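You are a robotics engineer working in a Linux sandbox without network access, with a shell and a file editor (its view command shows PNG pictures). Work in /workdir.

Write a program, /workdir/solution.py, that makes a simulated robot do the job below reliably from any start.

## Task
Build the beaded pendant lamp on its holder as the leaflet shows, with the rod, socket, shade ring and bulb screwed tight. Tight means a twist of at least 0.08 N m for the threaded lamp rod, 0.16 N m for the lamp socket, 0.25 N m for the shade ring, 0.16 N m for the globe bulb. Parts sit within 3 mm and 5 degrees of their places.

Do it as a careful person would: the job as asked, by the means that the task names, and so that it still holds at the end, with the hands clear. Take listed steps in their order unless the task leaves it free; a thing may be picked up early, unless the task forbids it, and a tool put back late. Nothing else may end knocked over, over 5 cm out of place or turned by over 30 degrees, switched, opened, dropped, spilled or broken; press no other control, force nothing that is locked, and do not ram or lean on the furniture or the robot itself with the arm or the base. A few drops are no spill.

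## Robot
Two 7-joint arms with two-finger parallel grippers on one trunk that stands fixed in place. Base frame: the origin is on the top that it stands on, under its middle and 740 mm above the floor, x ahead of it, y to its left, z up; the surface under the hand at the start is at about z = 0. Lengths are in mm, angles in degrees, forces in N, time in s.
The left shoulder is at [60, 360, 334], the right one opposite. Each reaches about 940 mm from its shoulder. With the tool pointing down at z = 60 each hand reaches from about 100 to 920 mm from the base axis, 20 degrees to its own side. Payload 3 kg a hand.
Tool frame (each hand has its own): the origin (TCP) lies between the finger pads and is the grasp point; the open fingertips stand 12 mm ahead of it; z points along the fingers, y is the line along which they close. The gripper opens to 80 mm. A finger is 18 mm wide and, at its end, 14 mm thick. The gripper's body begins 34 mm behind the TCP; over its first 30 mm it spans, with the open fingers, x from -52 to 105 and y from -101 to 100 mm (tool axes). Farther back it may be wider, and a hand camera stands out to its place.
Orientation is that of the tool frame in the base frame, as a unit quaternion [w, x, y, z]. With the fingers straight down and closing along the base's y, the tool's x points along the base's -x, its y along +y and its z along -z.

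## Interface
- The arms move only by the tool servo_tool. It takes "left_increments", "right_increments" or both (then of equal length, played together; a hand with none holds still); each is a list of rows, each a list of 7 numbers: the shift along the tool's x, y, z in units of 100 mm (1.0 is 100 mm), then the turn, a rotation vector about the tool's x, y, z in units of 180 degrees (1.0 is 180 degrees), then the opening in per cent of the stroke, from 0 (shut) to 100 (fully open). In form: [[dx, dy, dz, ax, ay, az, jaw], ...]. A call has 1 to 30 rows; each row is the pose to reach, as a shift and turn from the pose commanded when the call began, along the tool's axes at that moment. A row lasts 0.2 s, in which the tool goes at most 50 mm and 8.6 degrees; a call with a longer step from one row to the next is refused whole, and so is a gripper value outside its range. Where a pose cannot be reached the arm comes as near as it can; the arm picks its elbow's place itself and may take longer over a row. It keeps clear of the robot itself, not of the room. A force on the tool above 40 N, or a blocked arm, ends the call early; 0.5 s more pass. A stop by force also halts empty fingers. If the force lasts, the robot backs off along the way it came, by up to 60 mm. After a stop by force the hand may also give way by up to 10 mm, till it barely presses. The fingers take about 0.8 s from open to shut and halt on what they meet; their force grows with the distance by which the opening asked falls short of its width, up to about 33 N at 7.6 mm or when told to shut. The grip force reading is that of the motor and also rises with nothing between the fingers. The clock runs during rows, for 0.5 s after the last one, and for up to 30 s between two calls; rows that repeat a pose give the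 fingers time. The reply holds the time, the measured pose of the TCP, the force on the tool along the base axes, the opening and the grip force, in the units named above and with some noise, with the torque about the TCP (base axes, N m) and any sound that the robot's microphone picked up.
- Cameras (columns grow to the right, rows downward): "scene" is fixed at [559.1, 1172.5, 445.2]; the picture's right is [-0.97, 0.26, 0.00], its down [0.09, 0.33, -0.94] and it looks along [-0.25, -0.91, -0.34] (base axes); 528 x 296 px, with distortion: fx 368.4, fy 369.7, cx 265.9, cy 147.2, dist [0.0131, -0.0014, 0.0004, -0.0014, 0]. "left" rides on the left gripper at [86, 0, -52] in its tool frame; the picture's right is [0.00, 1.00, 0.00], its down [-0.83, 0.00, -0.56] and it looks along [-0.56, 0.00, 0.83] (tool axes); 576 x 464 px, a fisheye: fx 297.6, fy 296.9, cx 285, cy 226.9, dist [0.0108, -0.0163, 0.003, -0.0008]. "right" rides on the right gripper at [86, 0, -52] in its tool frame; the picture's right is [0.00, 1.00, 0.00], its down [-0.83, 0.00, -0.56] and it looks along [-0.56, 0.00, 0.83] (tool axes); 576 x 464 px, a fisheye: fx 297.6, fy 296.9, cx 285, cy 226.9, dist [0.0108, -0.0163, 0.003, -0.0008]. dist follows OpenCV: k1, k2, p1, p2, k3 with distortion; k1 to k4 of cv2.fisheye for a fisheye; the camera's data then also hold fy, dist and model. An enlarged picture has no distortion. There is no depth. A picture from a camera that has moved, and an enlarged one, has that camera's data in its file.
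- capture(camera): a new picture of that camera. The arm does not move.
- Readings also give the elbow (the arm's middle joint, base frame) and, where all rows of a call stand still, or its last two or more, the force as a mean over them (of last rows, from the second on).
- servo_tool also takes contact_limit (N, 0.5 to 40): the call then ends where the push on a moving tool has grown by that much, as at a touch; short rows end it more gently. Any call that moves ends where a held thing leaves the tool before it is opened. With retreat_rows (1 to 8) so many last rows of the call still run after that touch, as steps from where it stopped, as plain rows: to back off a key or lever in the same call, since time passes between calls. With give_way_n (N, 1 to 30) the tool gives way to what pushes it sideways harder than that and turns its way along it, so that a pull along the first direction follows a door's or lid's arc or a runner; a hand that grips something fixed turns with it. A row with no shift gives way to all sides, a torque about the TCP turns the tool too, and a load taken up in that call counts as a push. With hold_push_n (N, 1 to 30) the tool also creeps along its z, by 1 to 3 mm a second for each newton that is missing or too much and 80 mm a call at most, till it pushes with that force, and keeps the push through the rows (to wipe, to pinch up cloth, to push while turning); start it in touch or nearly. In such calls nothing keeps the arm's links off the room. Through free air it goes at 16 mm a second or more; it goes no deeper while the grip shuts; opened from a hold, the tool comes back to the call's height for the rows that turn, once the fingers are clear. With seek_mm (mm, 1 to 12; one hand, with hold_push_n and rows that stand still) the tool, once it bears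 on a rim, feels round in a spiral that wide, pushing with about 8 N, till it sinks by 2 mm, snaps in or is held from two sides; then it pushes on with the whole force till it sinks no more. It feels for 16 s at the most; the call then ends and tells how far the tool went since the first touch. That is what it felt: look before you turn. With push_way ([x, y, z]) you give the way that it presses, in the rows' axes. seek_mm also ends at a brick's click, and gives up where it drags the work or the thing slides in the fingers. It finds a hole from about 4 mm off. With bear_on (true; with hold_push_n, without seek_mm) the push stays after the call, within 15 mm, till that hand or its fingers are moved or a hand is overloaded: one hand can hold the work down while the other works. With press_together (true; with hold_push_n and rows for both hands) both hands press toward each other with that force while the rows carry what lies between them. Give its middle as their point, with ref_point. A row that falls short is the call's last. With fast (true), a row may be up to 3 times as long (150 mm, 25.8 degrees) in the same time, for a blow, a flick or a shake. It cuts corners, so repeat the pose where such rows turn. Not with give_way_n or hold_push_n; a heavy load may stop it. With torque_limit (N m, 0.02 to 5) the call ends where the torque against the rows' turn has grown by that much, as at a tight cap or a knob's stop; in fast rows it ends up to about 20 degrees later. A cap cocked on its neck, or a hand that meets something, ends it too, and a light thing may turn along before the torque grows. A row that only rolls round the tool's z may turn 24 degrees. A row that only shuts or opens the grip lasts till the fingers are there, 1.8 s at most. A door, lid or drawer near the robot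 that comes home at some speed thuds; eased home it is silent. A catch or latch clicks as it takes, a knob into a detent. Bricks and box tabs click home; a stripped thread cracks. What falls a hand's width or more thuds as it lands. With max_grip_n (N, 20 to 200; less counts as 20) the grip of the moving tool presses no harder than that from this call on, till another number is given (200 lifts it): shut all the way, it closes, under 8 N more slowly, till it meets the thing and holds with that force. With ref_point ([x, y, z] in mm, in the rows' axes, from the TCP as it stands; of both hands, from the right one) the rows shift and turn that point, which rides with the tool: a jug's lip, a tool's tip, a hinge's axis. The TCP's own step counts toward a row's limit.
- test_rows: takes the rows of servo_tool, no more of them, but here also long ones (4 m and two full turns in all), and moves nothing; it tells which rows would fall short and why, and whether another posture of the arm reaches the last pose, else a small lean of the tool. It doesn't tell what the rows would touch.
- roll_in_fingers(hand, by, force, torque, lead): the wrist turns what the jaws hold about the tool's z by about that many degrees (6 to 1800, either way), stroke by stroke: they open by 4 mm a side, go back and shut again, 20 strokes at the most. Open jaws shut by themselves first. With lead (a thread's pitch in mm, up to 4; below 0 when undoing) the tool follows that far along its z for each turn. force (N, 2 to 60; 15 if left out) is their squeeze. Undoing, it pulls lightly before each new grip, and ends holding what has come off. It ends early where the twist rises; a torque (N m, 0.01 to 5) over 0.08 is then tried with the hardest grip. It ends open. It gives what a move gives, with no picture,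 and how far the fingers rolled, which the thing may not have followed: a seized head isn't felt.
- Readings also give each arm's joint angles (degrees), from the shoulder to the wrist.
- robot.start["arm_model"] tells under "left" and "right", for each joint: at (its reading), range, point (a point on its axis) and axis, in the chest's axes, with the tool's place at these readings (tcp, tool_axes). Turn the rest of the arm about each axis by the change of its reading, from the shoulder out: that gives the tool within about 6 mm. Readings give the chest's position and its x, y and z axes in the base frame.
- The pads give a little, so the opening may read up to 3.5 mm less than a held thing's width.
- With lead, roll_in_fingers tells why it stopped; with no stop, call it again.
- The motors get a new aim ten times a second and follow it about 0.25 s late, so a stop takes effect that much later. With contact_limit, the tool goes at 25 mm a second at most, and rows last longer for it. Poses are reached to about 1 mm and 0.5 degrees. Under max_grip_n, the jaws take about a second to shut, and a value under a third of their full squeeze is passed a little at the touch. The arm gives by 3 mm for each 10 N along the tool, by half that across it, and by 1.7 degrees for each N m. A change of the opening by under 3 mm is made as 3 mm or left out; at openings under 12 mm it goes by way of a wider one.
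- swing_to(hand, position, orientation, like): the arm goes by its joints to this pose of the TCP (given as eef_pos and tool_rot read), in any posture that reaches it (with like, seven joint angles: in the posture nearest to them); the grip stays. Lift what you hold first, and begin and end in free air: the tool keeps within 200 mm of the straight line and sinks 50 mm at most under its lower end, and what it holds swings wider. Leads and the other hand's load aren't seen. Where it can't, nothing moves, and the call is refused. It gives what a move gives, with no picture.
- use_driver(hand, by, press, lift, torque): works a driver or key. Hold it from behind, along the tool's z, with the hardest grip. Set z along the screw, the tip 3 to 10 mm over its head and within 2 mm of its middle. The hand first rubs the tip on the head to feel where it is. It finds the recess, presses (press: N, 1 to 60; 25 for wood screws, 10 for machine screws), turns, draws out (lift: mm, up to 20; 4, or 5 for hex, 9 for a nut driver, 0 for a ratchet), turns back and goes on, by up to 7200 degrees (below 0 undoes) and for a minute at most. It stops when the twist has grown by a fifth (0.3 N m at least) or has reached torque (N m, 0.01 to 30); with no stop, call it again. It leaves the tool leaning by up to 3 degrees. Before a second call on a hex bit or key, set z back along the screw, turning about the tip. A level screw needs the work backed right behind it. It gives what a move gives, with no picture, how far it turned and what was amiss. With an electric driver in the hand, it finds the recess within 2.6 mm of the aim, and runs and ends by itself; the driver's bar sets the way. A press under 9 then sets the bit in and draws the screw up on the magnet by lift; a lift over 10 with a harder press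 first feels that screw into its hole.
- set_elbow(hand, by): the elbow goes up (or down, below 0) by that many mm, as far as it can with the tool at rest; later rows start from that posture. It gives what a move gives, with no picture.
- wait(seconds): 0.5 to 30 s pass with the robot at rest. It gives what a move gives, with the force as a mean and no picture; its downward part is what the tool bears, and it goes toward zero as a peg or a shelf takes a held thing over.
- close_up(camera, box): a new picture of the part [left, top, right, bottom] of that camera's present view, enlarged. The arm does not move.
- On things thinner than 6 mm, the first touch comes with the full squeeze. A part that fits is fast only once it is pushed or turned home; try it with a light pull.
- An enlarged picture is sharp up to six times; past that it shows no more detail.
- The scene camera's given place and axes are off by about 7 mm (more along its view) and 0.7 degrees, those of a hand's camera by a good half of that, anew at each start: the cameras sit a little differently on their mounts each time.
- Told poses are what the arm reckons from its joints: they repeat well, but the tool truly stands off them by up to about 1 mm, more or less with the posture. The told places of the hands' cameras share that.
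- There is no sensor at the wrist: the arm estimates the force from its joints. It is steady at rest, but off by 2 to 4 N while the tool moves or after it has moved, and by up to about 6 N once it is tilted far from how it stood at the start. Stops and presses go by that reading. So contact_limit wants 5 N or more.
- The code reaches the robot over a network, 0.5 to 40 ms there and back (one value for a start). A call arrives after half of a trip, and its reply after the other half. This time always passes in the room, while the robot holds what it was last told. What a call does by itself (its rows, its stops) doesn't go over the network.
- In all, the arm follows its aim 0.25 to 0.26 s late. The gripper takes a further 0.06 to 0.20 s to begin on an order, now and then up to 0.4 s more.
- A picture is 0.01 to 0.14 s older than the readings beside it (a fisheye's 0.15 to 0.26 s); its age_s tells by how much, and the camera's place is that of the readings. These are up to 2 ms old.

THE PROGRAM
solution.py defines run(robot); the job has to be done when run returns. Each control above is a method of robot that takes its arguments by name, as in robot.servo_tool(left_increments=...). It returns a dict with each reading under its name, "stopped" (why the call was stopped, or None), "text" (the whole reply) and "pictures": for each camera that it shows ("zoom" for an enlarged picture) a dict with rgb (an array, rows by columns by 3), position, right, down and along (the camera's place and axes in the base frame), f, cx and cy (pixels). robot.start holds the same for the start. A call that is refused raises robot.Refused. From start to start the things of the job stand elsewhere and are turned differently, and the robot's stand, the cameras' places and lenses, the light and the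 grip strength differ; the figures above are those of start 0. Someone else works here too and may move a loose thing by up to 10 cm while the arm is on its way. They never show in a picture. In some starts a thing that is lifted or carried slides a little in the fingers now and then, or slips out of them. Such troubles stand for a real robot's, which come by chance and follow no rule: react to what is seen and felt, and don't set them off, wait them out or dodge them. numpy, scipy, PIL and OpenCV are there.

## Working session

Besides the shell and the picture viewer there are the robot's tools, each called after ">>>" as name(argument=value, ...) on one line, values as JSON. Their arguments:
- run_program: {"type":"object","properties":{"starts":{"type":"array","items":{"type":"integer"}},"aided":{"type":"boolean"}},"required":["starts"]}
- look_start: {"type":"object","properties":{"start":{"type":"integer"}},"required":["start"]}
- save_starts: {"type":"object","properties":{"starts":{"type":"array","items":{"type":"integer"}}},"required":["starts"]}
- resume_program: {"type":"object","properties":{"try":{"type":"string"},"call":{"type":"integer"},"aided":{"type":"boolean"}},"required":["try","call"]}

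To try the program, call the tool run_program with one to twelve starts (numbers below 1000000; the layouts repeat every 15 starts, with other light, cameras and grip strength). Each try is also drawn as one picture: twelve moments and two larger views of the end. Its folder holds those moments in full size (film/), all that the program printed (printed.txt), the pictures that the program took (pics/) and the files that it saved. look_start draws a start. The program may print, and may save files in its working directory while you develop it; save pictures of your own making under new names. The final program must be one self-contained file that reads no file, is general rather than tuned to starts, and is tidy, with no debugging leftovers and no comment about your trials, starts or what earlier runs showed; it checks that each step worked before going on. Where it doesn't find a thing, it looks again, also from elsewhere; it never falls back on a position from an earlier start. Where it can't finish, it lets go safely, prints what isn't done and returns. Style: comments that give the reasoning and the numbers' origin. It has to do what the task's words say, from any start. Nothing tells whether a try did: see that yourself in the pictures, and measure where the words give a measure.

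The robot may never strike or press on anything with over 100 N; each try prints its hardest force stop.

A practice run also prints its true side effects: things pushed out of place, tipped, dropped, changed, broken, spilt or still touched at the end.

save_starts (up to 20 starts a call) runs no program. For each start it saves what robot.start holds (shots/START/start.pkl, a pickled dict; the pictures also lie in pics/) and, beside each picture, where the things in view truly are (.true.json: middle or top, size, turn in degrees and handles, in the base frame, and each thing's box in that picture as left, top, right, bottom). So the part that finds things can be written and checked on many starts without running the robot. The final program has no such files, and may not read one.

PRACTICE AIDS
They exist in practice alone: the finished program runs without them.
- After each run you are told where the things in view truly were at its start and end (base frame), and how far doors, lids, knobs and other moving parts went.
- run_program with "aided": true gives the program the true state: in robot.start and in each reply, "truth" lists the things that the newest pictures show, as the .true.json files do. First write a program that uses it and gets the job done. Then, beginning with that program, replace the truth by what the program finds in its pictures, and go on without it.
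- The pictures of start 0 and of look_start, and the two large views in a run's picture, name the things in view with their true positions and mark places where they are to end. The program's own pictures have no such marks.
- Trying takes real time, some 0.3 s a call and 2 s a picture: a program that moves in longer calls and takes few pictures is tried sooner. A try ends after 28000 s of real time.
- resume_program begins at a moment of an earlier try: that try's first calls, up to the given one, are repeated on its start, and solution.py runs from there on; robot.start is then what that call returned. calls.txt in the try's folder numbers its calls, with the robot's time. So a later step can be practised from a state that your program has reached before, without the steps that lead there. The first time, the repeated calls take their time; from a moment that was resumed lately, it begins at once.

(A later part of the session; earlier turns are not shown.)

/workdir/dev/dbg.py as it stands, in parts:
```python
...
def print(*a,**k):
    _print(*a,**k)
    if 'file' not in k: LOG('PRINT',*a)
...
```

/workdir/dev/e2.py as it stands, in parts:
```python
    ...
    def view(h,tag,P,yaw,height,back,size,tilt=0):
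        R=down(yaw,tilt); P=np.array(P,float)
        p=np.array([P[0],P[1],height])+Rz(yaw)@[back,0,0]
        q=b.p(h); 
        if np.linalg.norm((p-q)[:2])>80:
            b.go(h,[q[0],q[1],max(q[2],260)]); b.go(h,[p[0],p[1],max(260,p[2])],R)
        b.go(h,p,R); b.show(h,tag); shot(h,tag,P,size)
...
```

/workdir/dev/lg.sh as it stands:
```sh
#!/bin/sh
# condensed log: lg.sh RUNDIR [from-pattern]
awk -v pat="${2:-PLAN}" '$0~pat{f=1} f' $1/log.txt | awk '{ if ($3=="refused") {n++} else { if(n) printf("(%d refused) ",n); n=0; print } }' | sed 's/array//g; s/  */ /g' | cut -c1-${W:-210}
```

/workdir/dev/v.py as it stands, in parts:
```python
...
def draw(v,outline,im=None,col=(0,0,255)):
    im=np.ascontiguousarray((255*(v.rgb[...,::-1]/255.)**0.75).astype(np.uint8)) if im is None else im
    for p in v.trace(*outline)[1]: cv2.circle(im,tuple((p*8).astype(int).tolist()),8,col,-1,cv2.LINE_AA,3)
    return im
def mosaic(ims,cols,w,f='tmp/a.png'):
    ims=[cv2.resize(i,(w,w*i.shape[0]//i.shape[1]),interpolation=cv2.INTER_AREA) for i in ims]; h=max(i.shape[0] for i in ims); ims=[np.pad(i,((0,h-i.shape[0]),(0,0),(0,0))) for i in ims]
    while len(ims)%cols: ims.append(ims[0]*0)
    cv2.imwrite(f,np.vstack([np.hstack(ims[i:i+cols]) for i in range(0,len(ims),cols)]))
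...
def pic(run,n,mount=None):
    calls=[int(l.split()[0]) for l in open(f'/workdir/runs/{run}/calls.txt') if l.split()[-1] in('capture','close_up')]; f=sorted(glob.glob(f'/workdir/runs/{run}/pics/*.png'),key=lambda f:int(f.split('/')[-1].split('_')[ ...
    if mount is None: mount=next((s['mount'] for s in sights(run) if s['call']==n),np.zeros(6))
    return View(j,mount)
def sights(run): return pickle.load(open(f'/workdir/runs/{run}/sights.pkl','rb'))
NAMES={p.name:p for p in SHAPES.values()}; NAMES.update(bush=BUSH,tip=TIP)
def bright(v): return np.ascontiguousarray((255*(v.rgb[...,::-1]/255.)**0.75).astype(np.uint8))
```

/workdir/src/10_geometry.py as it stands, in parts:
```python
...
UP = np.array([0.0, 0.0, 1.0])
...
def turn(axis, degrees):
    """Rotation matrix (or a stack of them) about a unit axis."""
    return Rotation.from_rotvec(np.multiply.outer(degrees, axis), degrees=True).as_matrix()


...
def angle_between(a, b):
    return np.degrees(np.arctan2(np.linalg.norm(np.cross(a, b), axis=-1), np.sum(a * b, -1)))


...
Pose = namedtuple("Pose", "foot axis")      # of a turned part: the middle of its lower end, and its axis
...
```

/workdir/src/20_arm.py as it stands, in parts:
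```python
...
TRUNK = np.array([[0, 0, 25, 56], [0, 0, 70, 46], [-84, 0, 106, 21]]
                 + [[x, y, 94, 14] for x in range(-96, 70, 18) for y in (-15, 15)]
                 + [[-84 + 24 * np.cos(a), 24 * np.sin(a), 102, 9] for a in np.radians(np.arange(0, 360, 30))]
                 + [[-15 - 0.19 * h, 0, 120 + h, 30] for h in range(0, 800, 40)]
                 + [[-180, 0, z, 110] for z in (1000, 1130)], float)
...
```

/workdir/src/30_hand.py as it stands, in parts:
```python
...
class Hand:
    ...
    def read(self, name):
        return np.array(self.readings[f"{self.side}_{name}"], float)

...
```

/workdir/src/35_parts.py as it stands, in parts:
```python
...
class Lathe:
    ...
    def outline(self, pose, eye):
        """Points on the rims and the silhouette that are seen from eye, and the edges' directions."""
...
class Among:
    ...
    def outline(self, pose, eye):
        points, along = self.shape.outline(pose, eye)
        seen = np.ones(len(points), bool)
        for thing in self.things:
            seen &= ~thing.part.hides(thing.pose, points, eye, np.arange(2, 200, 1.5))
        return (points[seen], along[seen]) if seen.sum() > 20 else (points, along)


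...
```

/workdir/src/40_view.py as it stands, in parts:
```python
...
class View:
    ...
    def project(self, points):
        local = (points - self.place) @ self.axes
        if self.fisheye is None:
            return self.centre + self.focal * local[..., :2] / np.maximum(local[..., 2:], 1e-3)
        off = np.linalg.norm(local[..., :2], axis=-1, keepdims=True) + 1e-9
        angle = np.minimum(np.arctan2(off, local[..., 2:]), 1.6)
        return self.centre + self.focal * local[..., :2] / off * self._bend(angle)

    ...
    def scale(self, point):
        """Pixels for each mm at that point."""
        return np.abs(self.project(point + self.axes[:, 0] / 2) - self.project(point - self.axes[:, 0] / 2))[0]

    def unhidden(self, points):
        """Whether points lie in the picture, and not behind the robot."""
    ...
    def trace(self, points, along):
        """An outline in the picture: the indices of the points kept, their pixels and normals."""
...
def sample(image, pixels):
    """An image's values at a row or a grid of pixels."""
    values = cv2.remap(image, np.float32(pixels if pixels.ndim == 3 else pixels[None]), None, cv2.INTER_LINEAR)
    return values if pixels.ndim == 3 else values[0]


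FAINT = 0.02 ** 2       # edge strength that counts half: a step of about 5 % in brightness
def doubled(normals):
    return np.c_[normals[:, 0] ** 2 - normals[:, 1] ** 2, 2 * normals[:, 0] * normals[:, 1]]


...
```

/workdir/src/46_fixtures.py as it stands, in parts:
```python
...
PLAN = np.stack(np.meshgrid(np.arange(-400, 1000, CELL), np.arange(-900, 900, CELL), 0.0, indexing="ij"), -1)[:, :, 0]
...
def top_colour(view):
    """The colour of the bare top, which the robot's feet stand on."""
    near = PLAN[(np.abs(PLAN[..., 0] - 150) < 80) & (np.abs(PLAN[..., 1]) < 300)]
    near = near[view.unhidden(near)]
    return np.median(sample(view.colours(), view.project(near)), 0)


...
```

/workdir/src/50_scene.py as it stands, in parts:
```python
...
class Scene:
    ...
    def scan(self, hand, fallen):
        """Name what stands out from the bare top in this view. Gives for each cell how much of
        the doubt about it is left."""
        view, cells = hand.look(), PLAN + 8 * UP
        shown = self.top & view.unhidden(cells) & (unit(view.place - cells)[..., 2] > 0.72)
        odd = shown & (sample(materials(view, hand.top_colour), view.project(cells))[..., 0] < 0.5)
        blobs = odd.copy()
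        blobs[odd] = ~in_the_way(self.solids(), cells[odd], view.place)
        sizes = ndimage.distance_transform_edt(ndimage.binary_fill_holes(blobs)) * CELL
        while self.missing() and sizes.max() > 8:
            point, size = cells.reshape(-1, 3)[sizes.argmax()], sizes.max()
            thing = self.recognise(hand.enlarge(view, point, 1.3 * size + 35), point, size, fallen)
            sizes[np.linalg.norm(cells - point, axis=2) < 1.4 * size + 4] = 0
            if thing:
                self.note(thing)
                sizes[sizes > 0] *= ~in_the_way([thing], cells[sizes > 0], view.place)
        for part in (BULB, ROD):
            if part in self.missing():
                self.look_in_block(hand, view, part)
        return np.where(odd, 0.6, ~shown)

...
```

```bash
cd /workdir && dev/lg.sh runs/034_start15 "PLAN shade ring" | grep -v "blob.*None 0.[0-3]" | grep -v look_from | cut -c1-200 | head -70; cat dev/v.py
```

```text
[850 1347s] PLAN shade ring [609.8 678.5 25.3] left (-45, False)
[856 1365s] come_to left (23, ([614.3, 683.1, 26.2]), ([-42., 68., 16., 56., -7., 93., 16.])) 
[859 1366s] sight close_in shade ring pic 859 0.41 [600.2 687.1 24.8] d [-9.6 8.6 -0.5] tilt 78.8 ('leaflet', [471.0, 152.0, 133.0], 0)
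[862 1372s] PRINT shade ring: the jaws shut to 0.0 mm, which is not its width
[868 1378s] come_to left (8, ([608.1, 617.8, 327.8]), ([-42., 31., 18., 74., 2., 103., 41.])) 
[873 1382s] come_to left (6, ([564.6, 613.6, 324. ]), ([-43., 27., 16., 82., 5., 105., 38.])) 
[881 1387s] come_to left (6, ([541.1, 564.2, 317.4]), ([-42., 22., 14., 91., 13., 106., 32.])) 
[886 1392s] come_to left (8, ([396. , 598.3, 316.5]), ([-49., 6., 16., 113., -4., 105., -3.])) 
[895 1403s] come_to left (12, ([ 246.9, -137.2, 330.3]), ([ 57., 13., 16., 99., -8., 93., -19.])) 
[903 1415s] come_to right (15, ([ 33.1, 142.8, 327.8]), ([ 27., 14., 63., 110., 8., 86., 25.])) 
[914 1425s] come_to left (15, ([211. , 568.3, 316.5]), ([ 85., 33., -134., 144., 1., 99., -33.])) 
[920 1432s] come_to left (13, ([484.3, 767.3, 330. ]), ([ 82., -26., -123., 97., 1., 81., 49.])) 
[925 1436s] come_to right (10, ([ 657.2, -128.7, 269.9]), ([ 6., 41., 18., 67., -1., 100., -57.])) 
[930 1441s] come_to right (11, ([ 424.3, -293.9, 228.4]), ([ 5., 24., 8., 110., -6., 117., -21.])) 
[935 1445s] come_to right (11, ([667.5, -45.5, 277.8]), ([ 7., 32., 23., 83., -1., 72., -49.])) 
[942 1451s] come_to left (10, ([223.1, 639.6, 235.5]), ([ 63., -25., -120., 123., -9., 110., 50.])) 
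[947 1457s] come_to left (10, ([604.2, 648.5, 327.3]), ([ 91., -34., -115., 97., -0., 73., 62.])) 
[955 1473s] come_to right (17, ([-161.9, 174.1, 249.1]), ([-12., -54., 118., 86., 1., 95., -8.])) 
[969 1494s] come_to left (18, ([ 21.1, -104.2, 317.4]), ([ 89., 9., -4., 109., 22., 99., 21.])) 
[979 1507s] come_to left (11, ([-270.3, 209.4, 240.8]), ([117., 11., 24., 126., 21., 100., 64.])) 
[982 1511s] swing_to left [-297.5, 160.9, 358.0] w 9.9 F [-1.4, 1.0, 0.5] stopped (left hand): the arm was blocked (upper arm on something outside); the commanded pose is now the measu 
[982 1511s] PRINT shade ring: the left arm was stopped on its way (stopped (left hand): the arm was blocked (upper arm on something outside); the commanded pose is now the measured one)
[986 1517s] swing_to left [-309.5, 182.2, 512.6] w 20.0 F [0.0, 2.3, -0.6] stopped (left hand): the arm was blocked (upper arm on something outside); the commanded pose is now the measu 
[986 1517s] PRINT shade ring: the left arm was stopped on its way (stopped (left hand): the arm was blocked (upper arm on something outside); the commanded pose is now the measured one)
[995 1533s] come_to left (15, ([586.9, 622.2, 330.3]), ([-35., 17., 2., 95., 19., 85., 57.])) 
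[1000 1537s] come_to left (6, ([578.7, 581.6, 327.5]), ([-33., 16., 3., 97., 20., 89., 23.])) 
[1007 1542s] come_to left (6, ([514.6, 593.6, 324. ]), ([-33., 16., 2., 97., 9., 101., 33.])) 
[1012 1546s] come_to left (6, ([506.1, 564.2, 317.4]), ([-33., 16., 2., 99., 15., 105., 28.])) 
[1018 1554s] come_to left (12, ([ 305.1, -138.7, 320.3]), ([35., 24., 25., 90., 15., 99., 25.])) 
[1026 1564s] come_to left (15, ([251.1, 589.2, 317.4]), ([-39., -14., -11., 135., -0., 101., 11.])) 
[1037 1579s] come_to right (16, ([ 28.1, 142.8, 327.8]), ([ 89., 7., -3., 109., 18., 88., 17.])) 
[1045 1589s] come_to left (17, ([141. , 584.4, 316.5]), ([ 63., 36., -133., 145., 7., 103., -29.])) 
[1051 1597s] come_to right (13, ([660.7, -34.8, 278.3]), ([ 35., 22., -8., 100., 7., 49., -77.])) 
[1058 1604s] come_to left (9, ([219.8, 911.6, 265.4]), ([ 46., -46., -112., 95., -13., 87., -13.])) 
[1065 1613s] come_to right (19, ([ 41.1, 4.2, 317.4]), ([ 86., -7., -4., 129., 19., 97., 18.])) 
[1071 1618s] come_to left (9, ([532.9, 742.2, 323.8]), ([ 80., -45., -109., 91., -8., 84., 57.])) 
[1078 1628s] come_to left (16, ([-242. , 450.9, 280.2]), ([ -46., -7., -110., 128., -11., 109., -5.])) 
[1085 1639s] come_to left (19, ([775.2, 381.6, 306.9]), ([-26., 32., 23., 82., 19., 66., 39.])) 
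[1090 1644s] come_to left (13, ([318.4, 407.2, 224.9]), ([-38., 11., 21., 133., 7., 109., 4.])) 
[1096 1649s] come_to right (11, ([160.3, -79. , 243.8]), ([ 83., 2., -20., 134., 11., 101., 54.])) 
[1103 1656s] come_to left (9, ([461. , 741.5, 314.5]), ([-39., 10., -3., 106., -3., 78., 29.])) 
[1108 1660s] come_to left (11, ([668.4, 412.3, 242.8]), ([-41., 35., 27., 94., 37., 85., 8.])) 
[1117 1675s] come_to right (12, ([-255.8, -70.7, 263. ]), ([109., 9., 34., 118., -12., 93., 63.])) 
[1127 1686s] come_to left (13, ([-223.1, 557.3, 226.3]), ([-104., 26., -38., 116., -2., 114., -5.])) 
[1133 1694s] come_to left (11, ([302.8, 749.7, 299.1]), ([-101., 12., 38., 111., 11., 96., -15.])) 
[1144 1713s] come_to left (16, ([ 190.6, -252.8, 320.4]), ([40., 22., 32., 98., 29., 73., 54.])) 
[1147 1714s] blob [255. 25.] 18 pic 1147 None 0.45
[1151 1722s] come_to left (10, ([682.9, 592.2, 323.8]), ([-44., 28., 19., 86., 26., 78., 52.])) 
[1161 1736s] come_to right (19, ([181.2, 257.9, 317.6]), ([63., 23., 5., 94., 39., 82., 53.])) 
[1169 1737s] PRINT shade ring: it is nowhere to be seen
[1178 1753s] come_to left (11, ([547.4, 678.9, 327.6]), ([-67., 33., 43., 79., -12., 104., 3.])) 
[1183 1757s] come_to left (6, ([504.6, 688.6, 324. ]), ([-74., 32., 46., 83., -11., 107., 39.])) 
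[1188 1761s] come_to left (6, ([511.1, 604.2, 317.4]), ([-71., 28., 45., 92., 1., 106., 37.])) 
[1195 1766s] come_to left (7, ([392.7, 879.4, 331.1]), ([-86., 29., 32., 81., 0., 93., 38.])) 
[1200 1770s] come_to left (9, ([481. , 483.3, 316.5]), ([-74., 19., 60., 107., -3., 106., 20.])) 
[1209 1782s] come_to left (12, ([ 239.1, -125. , 330.3]), ([ 12., 20., 62., 103., -8., 92., 14.])) 
[1218 1796s] come_to right (14, ([ 28.1, 142.8, 327.8]), ([ 64., 7., 24., 109., 16., 87., 19.])) 
[1231 1808s] come_to left (12, ([241. , 654.4, 316.5]), ([ 20., -19., -73., 126., -10., 104., 13.])) 
[1236 1814s] come_to left (9, ([322.5, 531.6, 238.3]), ([ 17., 15., -51., 127., 5., 107., 30.])) 
[1243 1821s] come_to left (13, ([711.2, 445.9, 276.6]), ([ 17., 27., -34., 94., 32., 70., -38.])) 
[1250 1828s] come_to left (9, ([398.4, 847.2, 327.7]), ([ -7., 23., -48., 97., -10., 79., -46.])) 
[1257 1834s] come_to right (11, ([614.3, -6.1, 315.7]), ([ 41., 21., -7., 93., -8., 68., -59.])) 
[1262 1839s] come_to right (12, ([ 352.1, -308.9, 282.5]), ([ 40., -2., -26., 132., -5., 107., -19.])) 
[1268 1844s] come_to left (9, ([511.2, 735.9, 276.6]), ([ -4., 21., -44., 104., 26., 74., -68.])) 
[1274 1852s] come_to left (18, ([-188.7, 350. , 316.5]), ([ -62., 40., -125., 143., 14., 106., -28.])) 
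[1282 1864s] come_to right (14, ([-250.8, -90.7, 263. ]), ([ 33., -16., 106., 122., 3., 91., 49.])) 
[1290 1869s] come_to left (12, ([ 11.9, 582.3, 226.3]), ([-32., 39., -84., 140., 28., 119., -8.])) 
[1295 1874s] come_to left (12, ([599.2, 606.1, 313.4]), ([ 9., 21., -43., 98., 25., 82., -14.])) 
[1301 1881s] come_to left (15, ([ 217.7, -143. , 262.5]), ([ 81., 25., -6., 93., -4., 101., -80.])) 
[1306 1887s] come_to left (14, ([122.8, 95.9, 281.6]), ([ 80., -5., -4., 136., 1., 107., -10.])) 
import pickle,glob,sys,time
exec(''.join(open(f).read() for f in sorted(glob.glob('/workdir/src/[1234]*.py'))))
np.set_printoptions(precision=2,suppress=True,linewidth=200)
def draw(v,outline,im=None,col=(0,0,255)):
    im=np.ascontiguousarray((255*(v.rgb[...,::-1]/255.)**0.75).astype(np.uint8)) if im is None else im
    for p in v.trace(*outline)[1]: cv2.circle(im,tuple((p*8).astype(int).tolist()),8,col,-1,cv2.LINE_AA,3)
    return im
def mosaic(ims,cols,w,f='tmp/a.png'):
    ims=[cv2.resize(i,(w,w*i.shape[0]//i.shape[1]),interpolation=cv2.INTER_AREA) for i in ims]; h=max(i.shape[0] for i in ims); ims=[np.pad(i,((0,h-i.shape[0]),(0,0),(0,0))) for i in ims]
    while len(ims)%cols: ims.append(ims[0]*0)
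    cv2.imwrite(f,np.vstack([np.hstack(ims[i:i+cols]) for i in range(0,len(ims),cols)]))
def tool(d):
    st=d['st']; return np.array(st[d['side']+'_eef_pos']),Rotation.from_quat(np.roll(st[d['side']+'_tool_rot'],-1)).as_matrix()
SHAPES={'threaded lamp rod':ROD,'pendant canopy':CANOPY,'brass collar':COLLAR,'large ribbed bead':LARGE,'medium ribbed bead':MEDIUM,'small ribbed bead':SMALL,'socket cup':CUP,'lamp socket':SOCKET,'drum shade':SHADE,'shade ring':RING,'globe bulb':BULB}
def survey(k): return pickle.load(open(glob.glob(f'/workdir/runs/02[01]_start{k}/survey.pkl')[0],'rb'))
_S={}
def robot_balls(k,st):
    if k not in _S: S=pickle.load(open(f'/workdir/shots/{k%15}/start.pkl','rb')); _S[k]=[Linkage(S,s) for s in('left','right')]
    out=[TRUNK]
    for a,s in zip(_S[k],('left','right')):
        c,r=a.balls(np.array(st[s+'_joint angles']),finger_balls(st[s+'_gripper_width'])); out.append(np.c_[c[0],r])
    return np.concatenate(out)
import json
def pic(run,n,mount=None):
    calls=[int(l.split()[0]) for l in open(f'/workdir/runs/{run}/calls.txt') if l.split()[-1] in('capture','close_up')]; f=sorted(glob.glob(f'/workdir/runs/{run}/pics/*.png'),key=lambda f:int(f.split('/')[-1].split('_')[0]))[3:][calls.index(n)]; j=json.load(open(f[:-4]+'.json')); j['rgb']=cv2.imread(f)[...,::-1].copy()
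    if mount is None: mount=next((s['mount'] for s in sights(run) if s['call']==n),np.zeros(6))
    return View(j,mount)
def sights(run): return pickle.load(open(f'/workdir/runs/{run}/sights.pkl','rb'))
NAMES={p.name:p for p in SHAPES.values()}; NAMES.update(bush=BUSH,tip=TIP)
def bright(v): return np.ascontiguousarray((255*(v.rgb[...,::-1]/255.)**0.75).astype(np.uint8))
```

View /workdir/runs/034_start18/film.png

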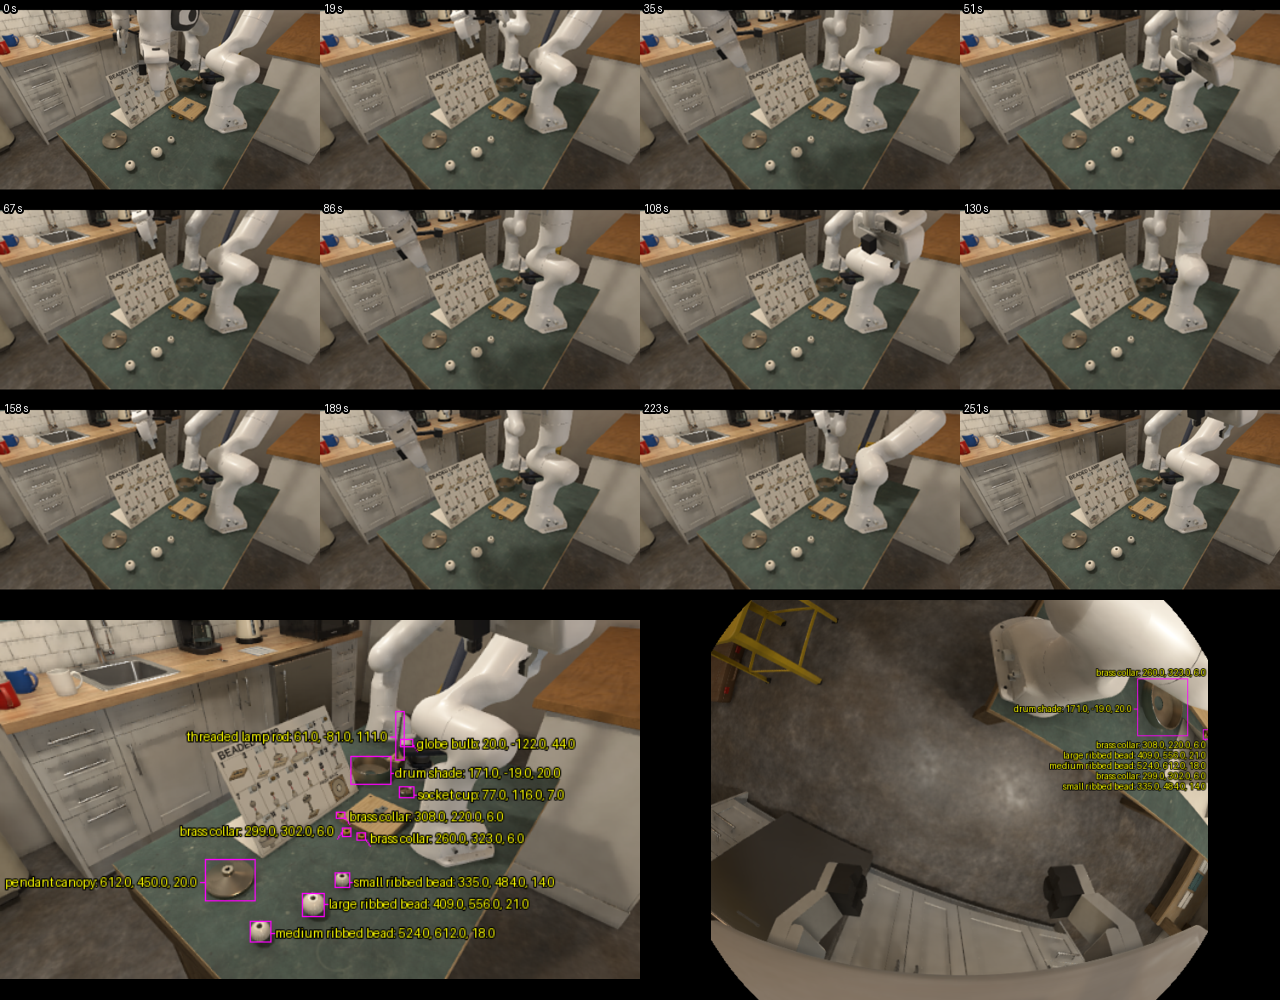

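```bash
cd /workdir && cat > dev/t13.py <<'E'
exec(open('dev/v.py').read())
run=sys.argv[1]
calls=[int(l.split()[0]) for l in open(f'/workdir/runs/{run}/calls.txt') if l.split()[-1]=='capture'][:4]
ims=[]
for n in calls:
    v=pic(run,n,np.zeros(6)); v.robot_balls=TRUNK
    ims.append(bright(v))
    near = PLAN[(np.abs(PLAN[..., 0] - 150) < 80) & (np.abs(PLAN[..., 1]) < 300)]
    near=near[v.unhidden(near)]
    for p in v.project(near)[::7]: cv2.circle(ims[-1],tuple(p.astype(int).tolist()),1,(0,0,255),-1)
    print(n,top_colour(v))
mosaic(ims,2,576)
E
python dev/t13.py 034_start18; python dev/t13.py 034_start15;  python dev/t13.py 034_start18 >/dev/null
```

```text
8 [ 0.02 -0.2   4.26]
13 [-0.06 -0.15  4.56]
18 [-0.06 -0.15  4.51]
24 [ 0.   -0.19  4.51]
8 [-0.06 -0.15  4.29]
13 [-0.06 -0.15  4.42]
18 [-0.06 -0.15  4.48]
24 [-0.06 -0.14  4.45]
```

View /workdir/tmp/a.png

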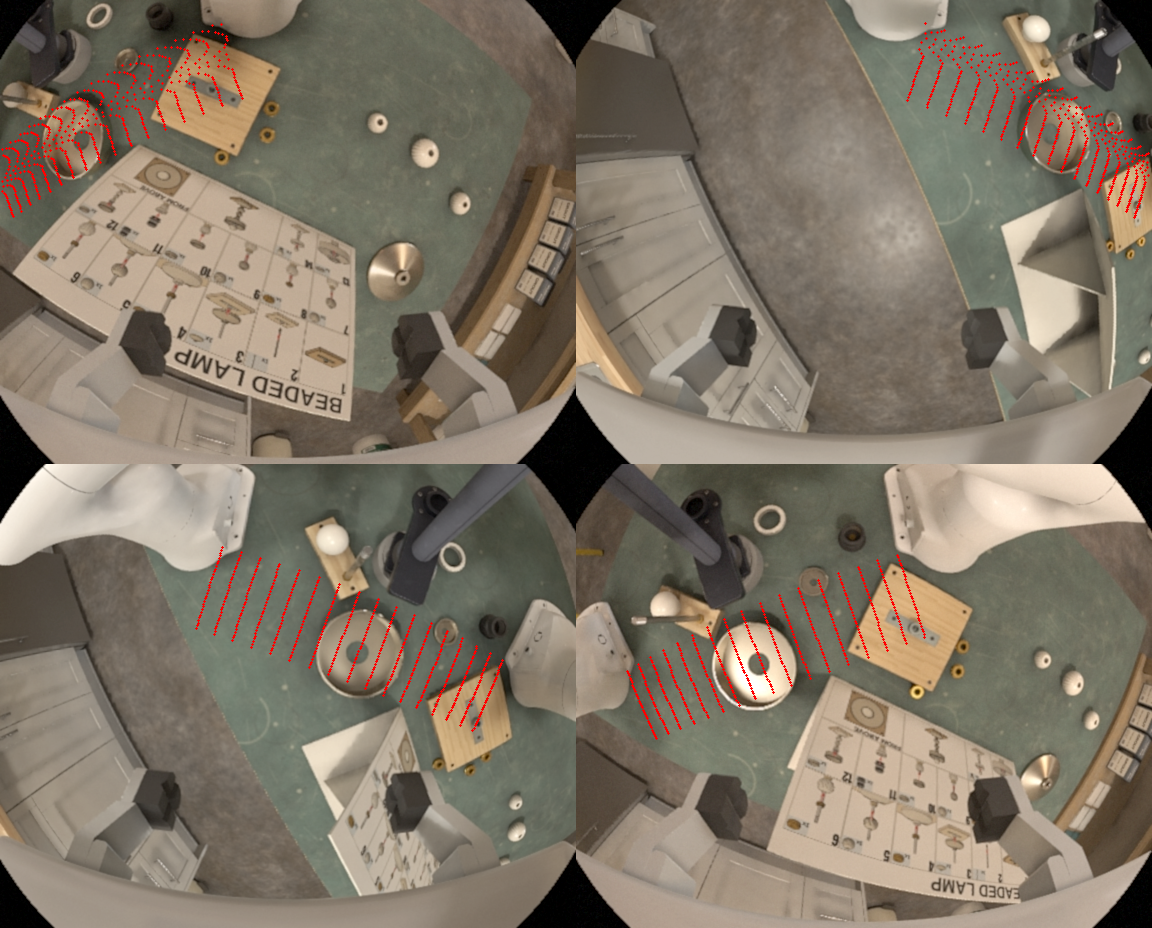

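```bash
cd /workdir && cat > dev/t14.py <<'E'
exec(open('dev/v.py').read())
run=sys.argv[1]; S=sights(run); ims=[]
for n in map(int,sys.argv[2:]):
    v=pic(run,n); ss=[s for s in S if s['call']==n]; im=bright(v)
    if ss:
        s=max(ss,key=lambda s:s['score']); print(n,s['name'],round(s['score'],2),s['pose'])
        if s['name'] in NAMES: draw(v,NAMES[s['name']].outline(Pose(*s['pose']),v.place),im)
    ims.append(im)
mosaic(ims,3,420)
E
python dev/t14.py 034_start15 195 272 457 859 104 194 476 731 304
```

```text
195 socket cup 0.44 (array([-111.78,   -4.46,   -0.08]), array([-0., -0.,  1.]))
272 socket cup 0.44 (array([-111.84,   -4.77,   -0.08]), array([-0., -0.,  1.]))
457 shade ring 0.51 (array([609.78, 678.51,  25.26]), array([0.7 , 0.7 , 0.14]))
859 shade ring 0.41 (array([600.21, 687.12,  24.75]), array([0.69, 0.69, 0.19]))
104 small bead 0.23 (array([-104.39,    5.4 ,    0.  ]), array([-0.,  0.,  1.]))
476 tip 0.18 (array([208.57, 243.13,  21.87]), array([-0.,  0.,  1.]))
731 tip 0.33 (array([203.35, 244.64,  21.84]), array([-0., -0.,  1.]))
304 bulb 0.45 (array([107.06, 148.97,   6.09]), array([ 0., -0.,  1.]))
```

View /workdir/tmp/a.png

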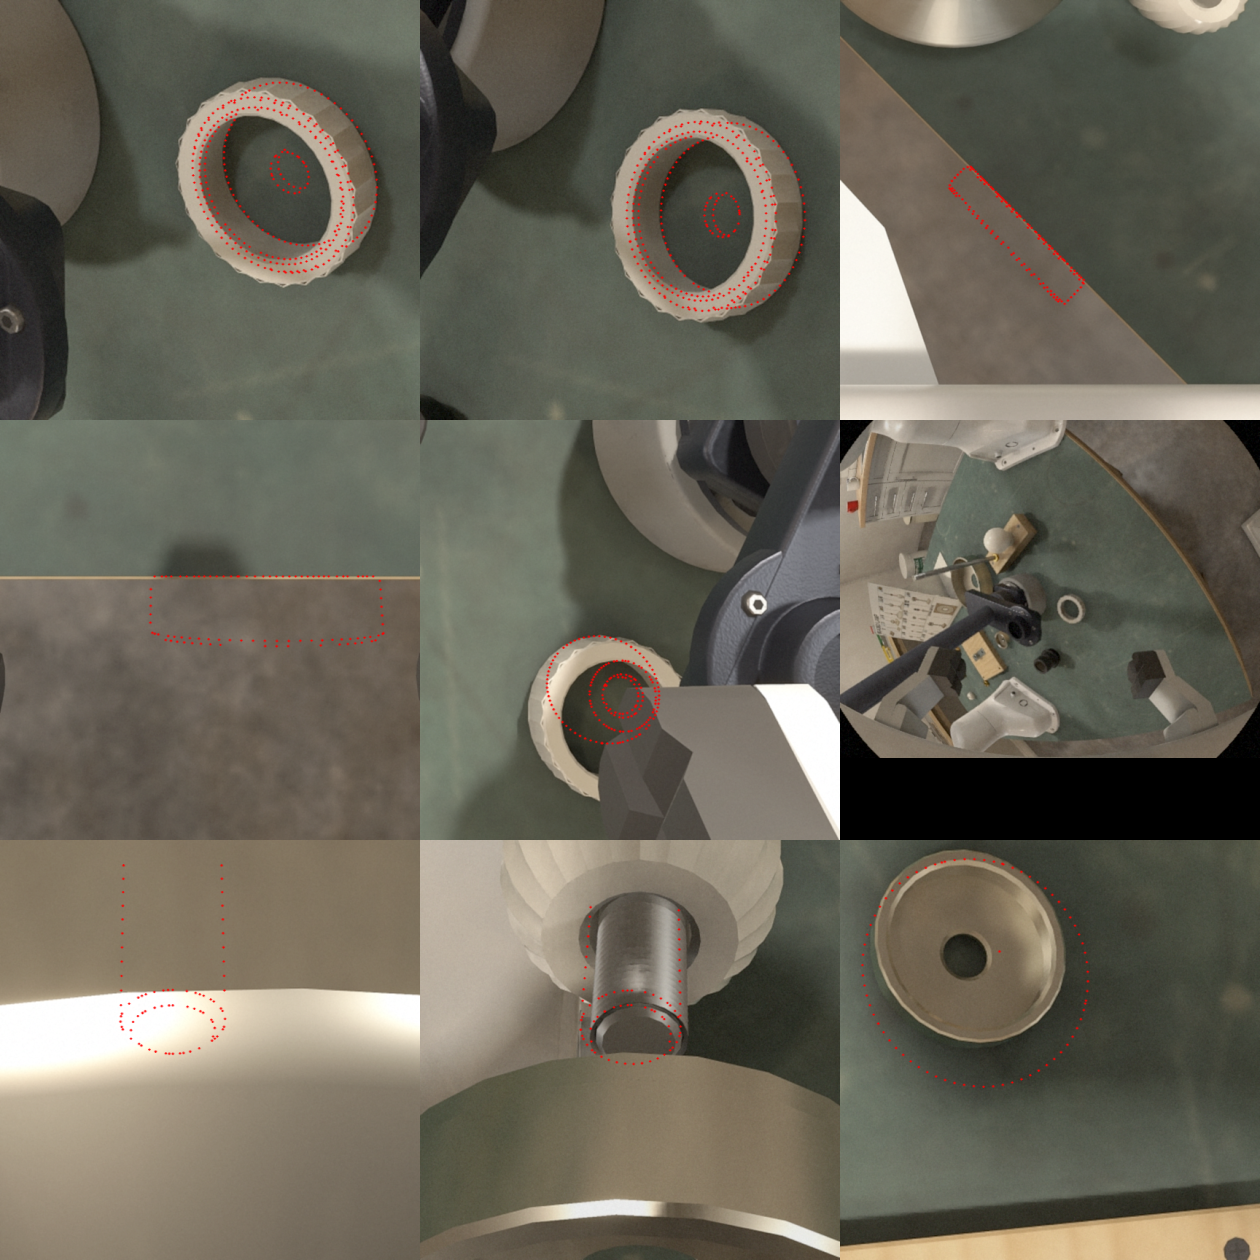

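```bash
cd /workdir && cat dev/ed.py; cat > dev/t15.py <<'E'
exec(open('dev/v.py').read())
def both(view,outline,blur=0.35):
    _, pixels, normals = view.trace(*outline)
    edges = sample(view.edges(blur * view.scale(outline[0].mean(0))), pixels)
    a=np.sum(edges[:, :2] * doubled(normals), 1) / (edges[:, 2] + FAINT)
    w=(normals@turn(UP,np.arange(0,180,15.))[:,:2,0].T)**2
    return a.mean(), (a@w/w.sum(0)).min()
for run in sys.argv[1:]:
    S=sights(run); by={}
    for s in S:
        if s['name'] in NAMES and s['score']>0.4 and s['who'] in('recognise','close_in'):
            if s['call'] not in by or s['score']>by[s['call']]['score']: by[s['call']]=s
    for n,s in by.items():
        v=pic(run,n); print(run,n,s['who'],s['name'],np.round(both(v,NAMES[s['name']].outline(Pose(*s['pose']),v.place)),2),s['pose'][0].round(),round(float(angle_between(s['pose'][1],UP))))
E
python dev/t15.py 034_start15 030_start13 | cut -c1-110
```

```text
def sub(f,*pairs):
    s=open(f).read()
    for a,b in pairs:
        assert s.count(a)==1,(f,a,s.count(a)); s=s.replace(a,b)
    open(f,'w').write(s)
def between(f,a,b,new):
    s=open(f).read(); i=s.index(a); j=s.index(b,i) if b else len(s); open(f,'w').write(s[:i]+new+s[j:])
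034_start15 66 recognise canopy [0.79 0.76] [625. 489.   0.] 0
034_start15 67 recognise large bead [0.68 0.66] [476. 384.  -0.] 0
034_start15 68 recognise medium bead [0.73 0.7 ] [547. 576.  -0.] 0
034_start15 69 recognise socket cup [0.64 0.62] [ 88. 142.   0.] 0
034_start15 70 recognise small bead [0.74 0.7 ] [346. 548.  -0.] 0
034_start15 71 recognise collar [0.83 0.76] [211. 384.  -0.] 0
034_start15 72 recognise collar [0.9  0.86] [369. 313.   0.] 0
034_start15 73 recognise collar [0.93 0.92] [374. 445.  -0.] 0
034_start15 85 recognise bulb [0.67 0.64] [  22. -124.    6.] 0
034_start15 89 recognise socket [0.81 0.76] [-67. 123.  -1.] 0
034_start15 103 recognise socket [0.82 0.82] [-69. 123.  -0.] 0
034_start15 121 recognise shade [0.85 0.8 ] [186.   0.  -1.] 0
034_start15 195 recognise socket cup [0.44 0.37] [-112.   -4.   -0.] 0
034_start15 272 recognise socket cup [0.44 0.37] [-112.   -5.   -0.] 0
034_start15 304 recognise bulb [0.45 0.32] [107. 149.   6.] 0
034_start15 325 close_in rod [0.63 0.53] [ 62. -81.  14.] 0
034_start15 358 close_in rod [0.59 0.32] [202. 244.  28.] 0
034_start15 375 close_in canopy [0.81 0.77] [625. 489.  -1.] 0
034_start15 389 recognise canopy [0.85 0.84] [637. 555.  -0.] 0
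034_start15 457 recognise shade ring [ 0.51 -0.02] [610. 679.  25.] 82
034_start15 464 close_in canopy [0.69 0.66] [636. 554.   1.] 0
034_start15 496 close_in collar [0.91 0.88] [212. 385.  -1.] 0
034_start15 536 close_in large bead [0.6  0.56] [475. 385.  -0.] 0
034_start15 573 close_in collar [0.86 0.81] [369. 313.   0.] 0
034_start15 613 close_in medium bead [0.64 0.59] [548. 575.  -1.] 0
034_start15 647 close_in collar [0.91 0.9 ] [376. 445.  -1.] 0
034_start15 679 close_in small bead [0.6  0.56] [347. 549.  -1.] 0
034_start15 716 close_in socket cup [0.73 0.69] [ 89. 144.   0.] 0
034_start15 756 close_in socket [0.88 0.85] [-68. 125.   0.] 0
034_start15 800 close_in socket [0.79 0.73] [202. 244. 208.] 0
034_start15 823 close_in shade [0.73 0.66] [186.   0.   0.] 0
034_start15 859 close_in shade ring [0.41 0.04] [600. 687.  25.] 79
034_start15 1147 recognise shade ring [ 0.45 -0.16] [235.  24.  26.] 90
034_start15 1433 recognise shade ring [ 0.43 -0.1 ] [236.  26.  26.] 88
034_start15 1547 recognise shade ring [0.82 0.8 ] [-109.   -3.    0.] 0
030_start13 63 recognise shade [0.77 0.74] [ 485. -156.    0.] 0
030_start13 64 recognise bulb [0.61 0.55] [ 400. -373.    6.] 0
030_start13 66 recognise shade ring [0.84 0.8 ] [ 230. -287.    0.] 0
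030_start13 67 recognise socket cup [0.79 0.75] [ 168. -124.   -0.] 0
030_start13 68 recognise socket [0.83 0.79] [ 348. -213.   -0.] 0
030_start13 70 recognise collar [0.74 0.7 ] [280. 111.  -0.] 0
030_start13 79 recognise canopy [0.89 0.88] [461. 463.   1.] 0
030_start13 80 recognise large bead [0.57 0.55] [317. 319.  -0.] 0
030_start13 81 recognise medium bead [0.7  0.65] [178. 450.  -0.] 0
030_start13 82 recognise small bead [0.79 0.75] [401. 318.  -0.] 0
030_start13 83 recognise collar [0.84 0.82] [366.  97.  -0.] 0
030_start13 92 recognise collar [0.84 0.82] [369.  44.  -0.] 0
030_start13 106 close_in rod [0.71 0.44] [ 399. -315.   14.] 0
030_start13 138 close_in rod [0.6  0.32] [269.  13.  28.] 0
030_start13 156 close_in canopy [0.77 0.73] [460. 463.   1.] 0
030_start13 189 close_in collar [0.86 0.85] [279. 110.   1.] 0
030_start13 228 close_in large bead [0.72 0.71] [317. 319.   0.] 0
030_start13 243 recognise large bead [0.79 0.78] [298. 394.   7.] 35
030_start13 252 close_in large bead [0.93 0.91] [298. 394.   7.] 35
030_start13 294 close_in collar [0.94 0.92] [369.  44.  -0.] 0
030_start13 331 close_in medium bead [0.72 0.67] [179. 450.   0.] 0
030_start13 369 close_in collar [0.88 0.85] [365.  98.   0.] 0
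030_start13 407 close_in small bead [0.83 0.79] [401. 318.  -0.] 0
030_start13 446 close_in socket cup [0.73 0.72] [ 168. -124.    0.] 0
030_start13 483 close_in socket [0.83 0.82] [ 347. -213.    0.] 0
030_start13 519 close_in socket [0.86 0.85] [269.  15. 208.] 0
030_start13 535 close_in shade [0.8  0.78] [ 484. -155.    0.] 0
030_start13 573 close_in shade ring [0.86 0.85] [ 229. -287.    1.] 0
030_start13 610 close_in shade ring [0.54 0.51] [269.  14. 229.] 0
030_start13 630 close_in shade ring [0.49 0.44] [272.  14. 227.] 0
030_start13 646 close_in bulb [0.74 0.73] [ 400. -373.    7.] 0
030_start13 681 close_in bulb [0.67 0.62] [270.  14. 240.] 0
```

```bash
cd /workdir && dev/lg.sh runs/034_start15 "pic 1547" | cut -c1-220 | head -20
```

```text
[1547 2175s] blob [-85. 10.] 14 pic 1547 ('shade ring', ([-109.3, -2.5, 0.1]), 0) 0.82
[1547 2175s] PLAN shade ring [-109.3 -2.5 0.1] None (0, False)
[1554 2208s] swing_to left [-60.6, 124.6, 525.6] w 79.9 F [-0.3, 1.6, -0.9] stopped (left hand): the arm was blocked (upper arm on something outside); the commanded pose is now the measu 
[1554 2208s] PRINT shade ring: the left arm was stopped on its way (stopped (left hand): the arm was blocked (upper arm on something outside); the commanded pose is now the measured one)
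[1557 2210s] PLAN shade ring [-109.3 -2.5 0.1] None (0, False)
[1559 2228s] swing_to left [-91.5, 158.1, 565.0] w 79.9 F [13.7, -17.6, 7.3] stopped (left hand): the arm was blocked (upper arm on something outside); the commanded pose is now the measu 
[1559 2228s] PRINT shade ring: the left arm was stopped on its way (stopped (left hand): the arm was blocked (upper arm on something outside); the commanded pose is now the measured one)
[1564 2232s] PRINT Not done: shade ring, bulb
```

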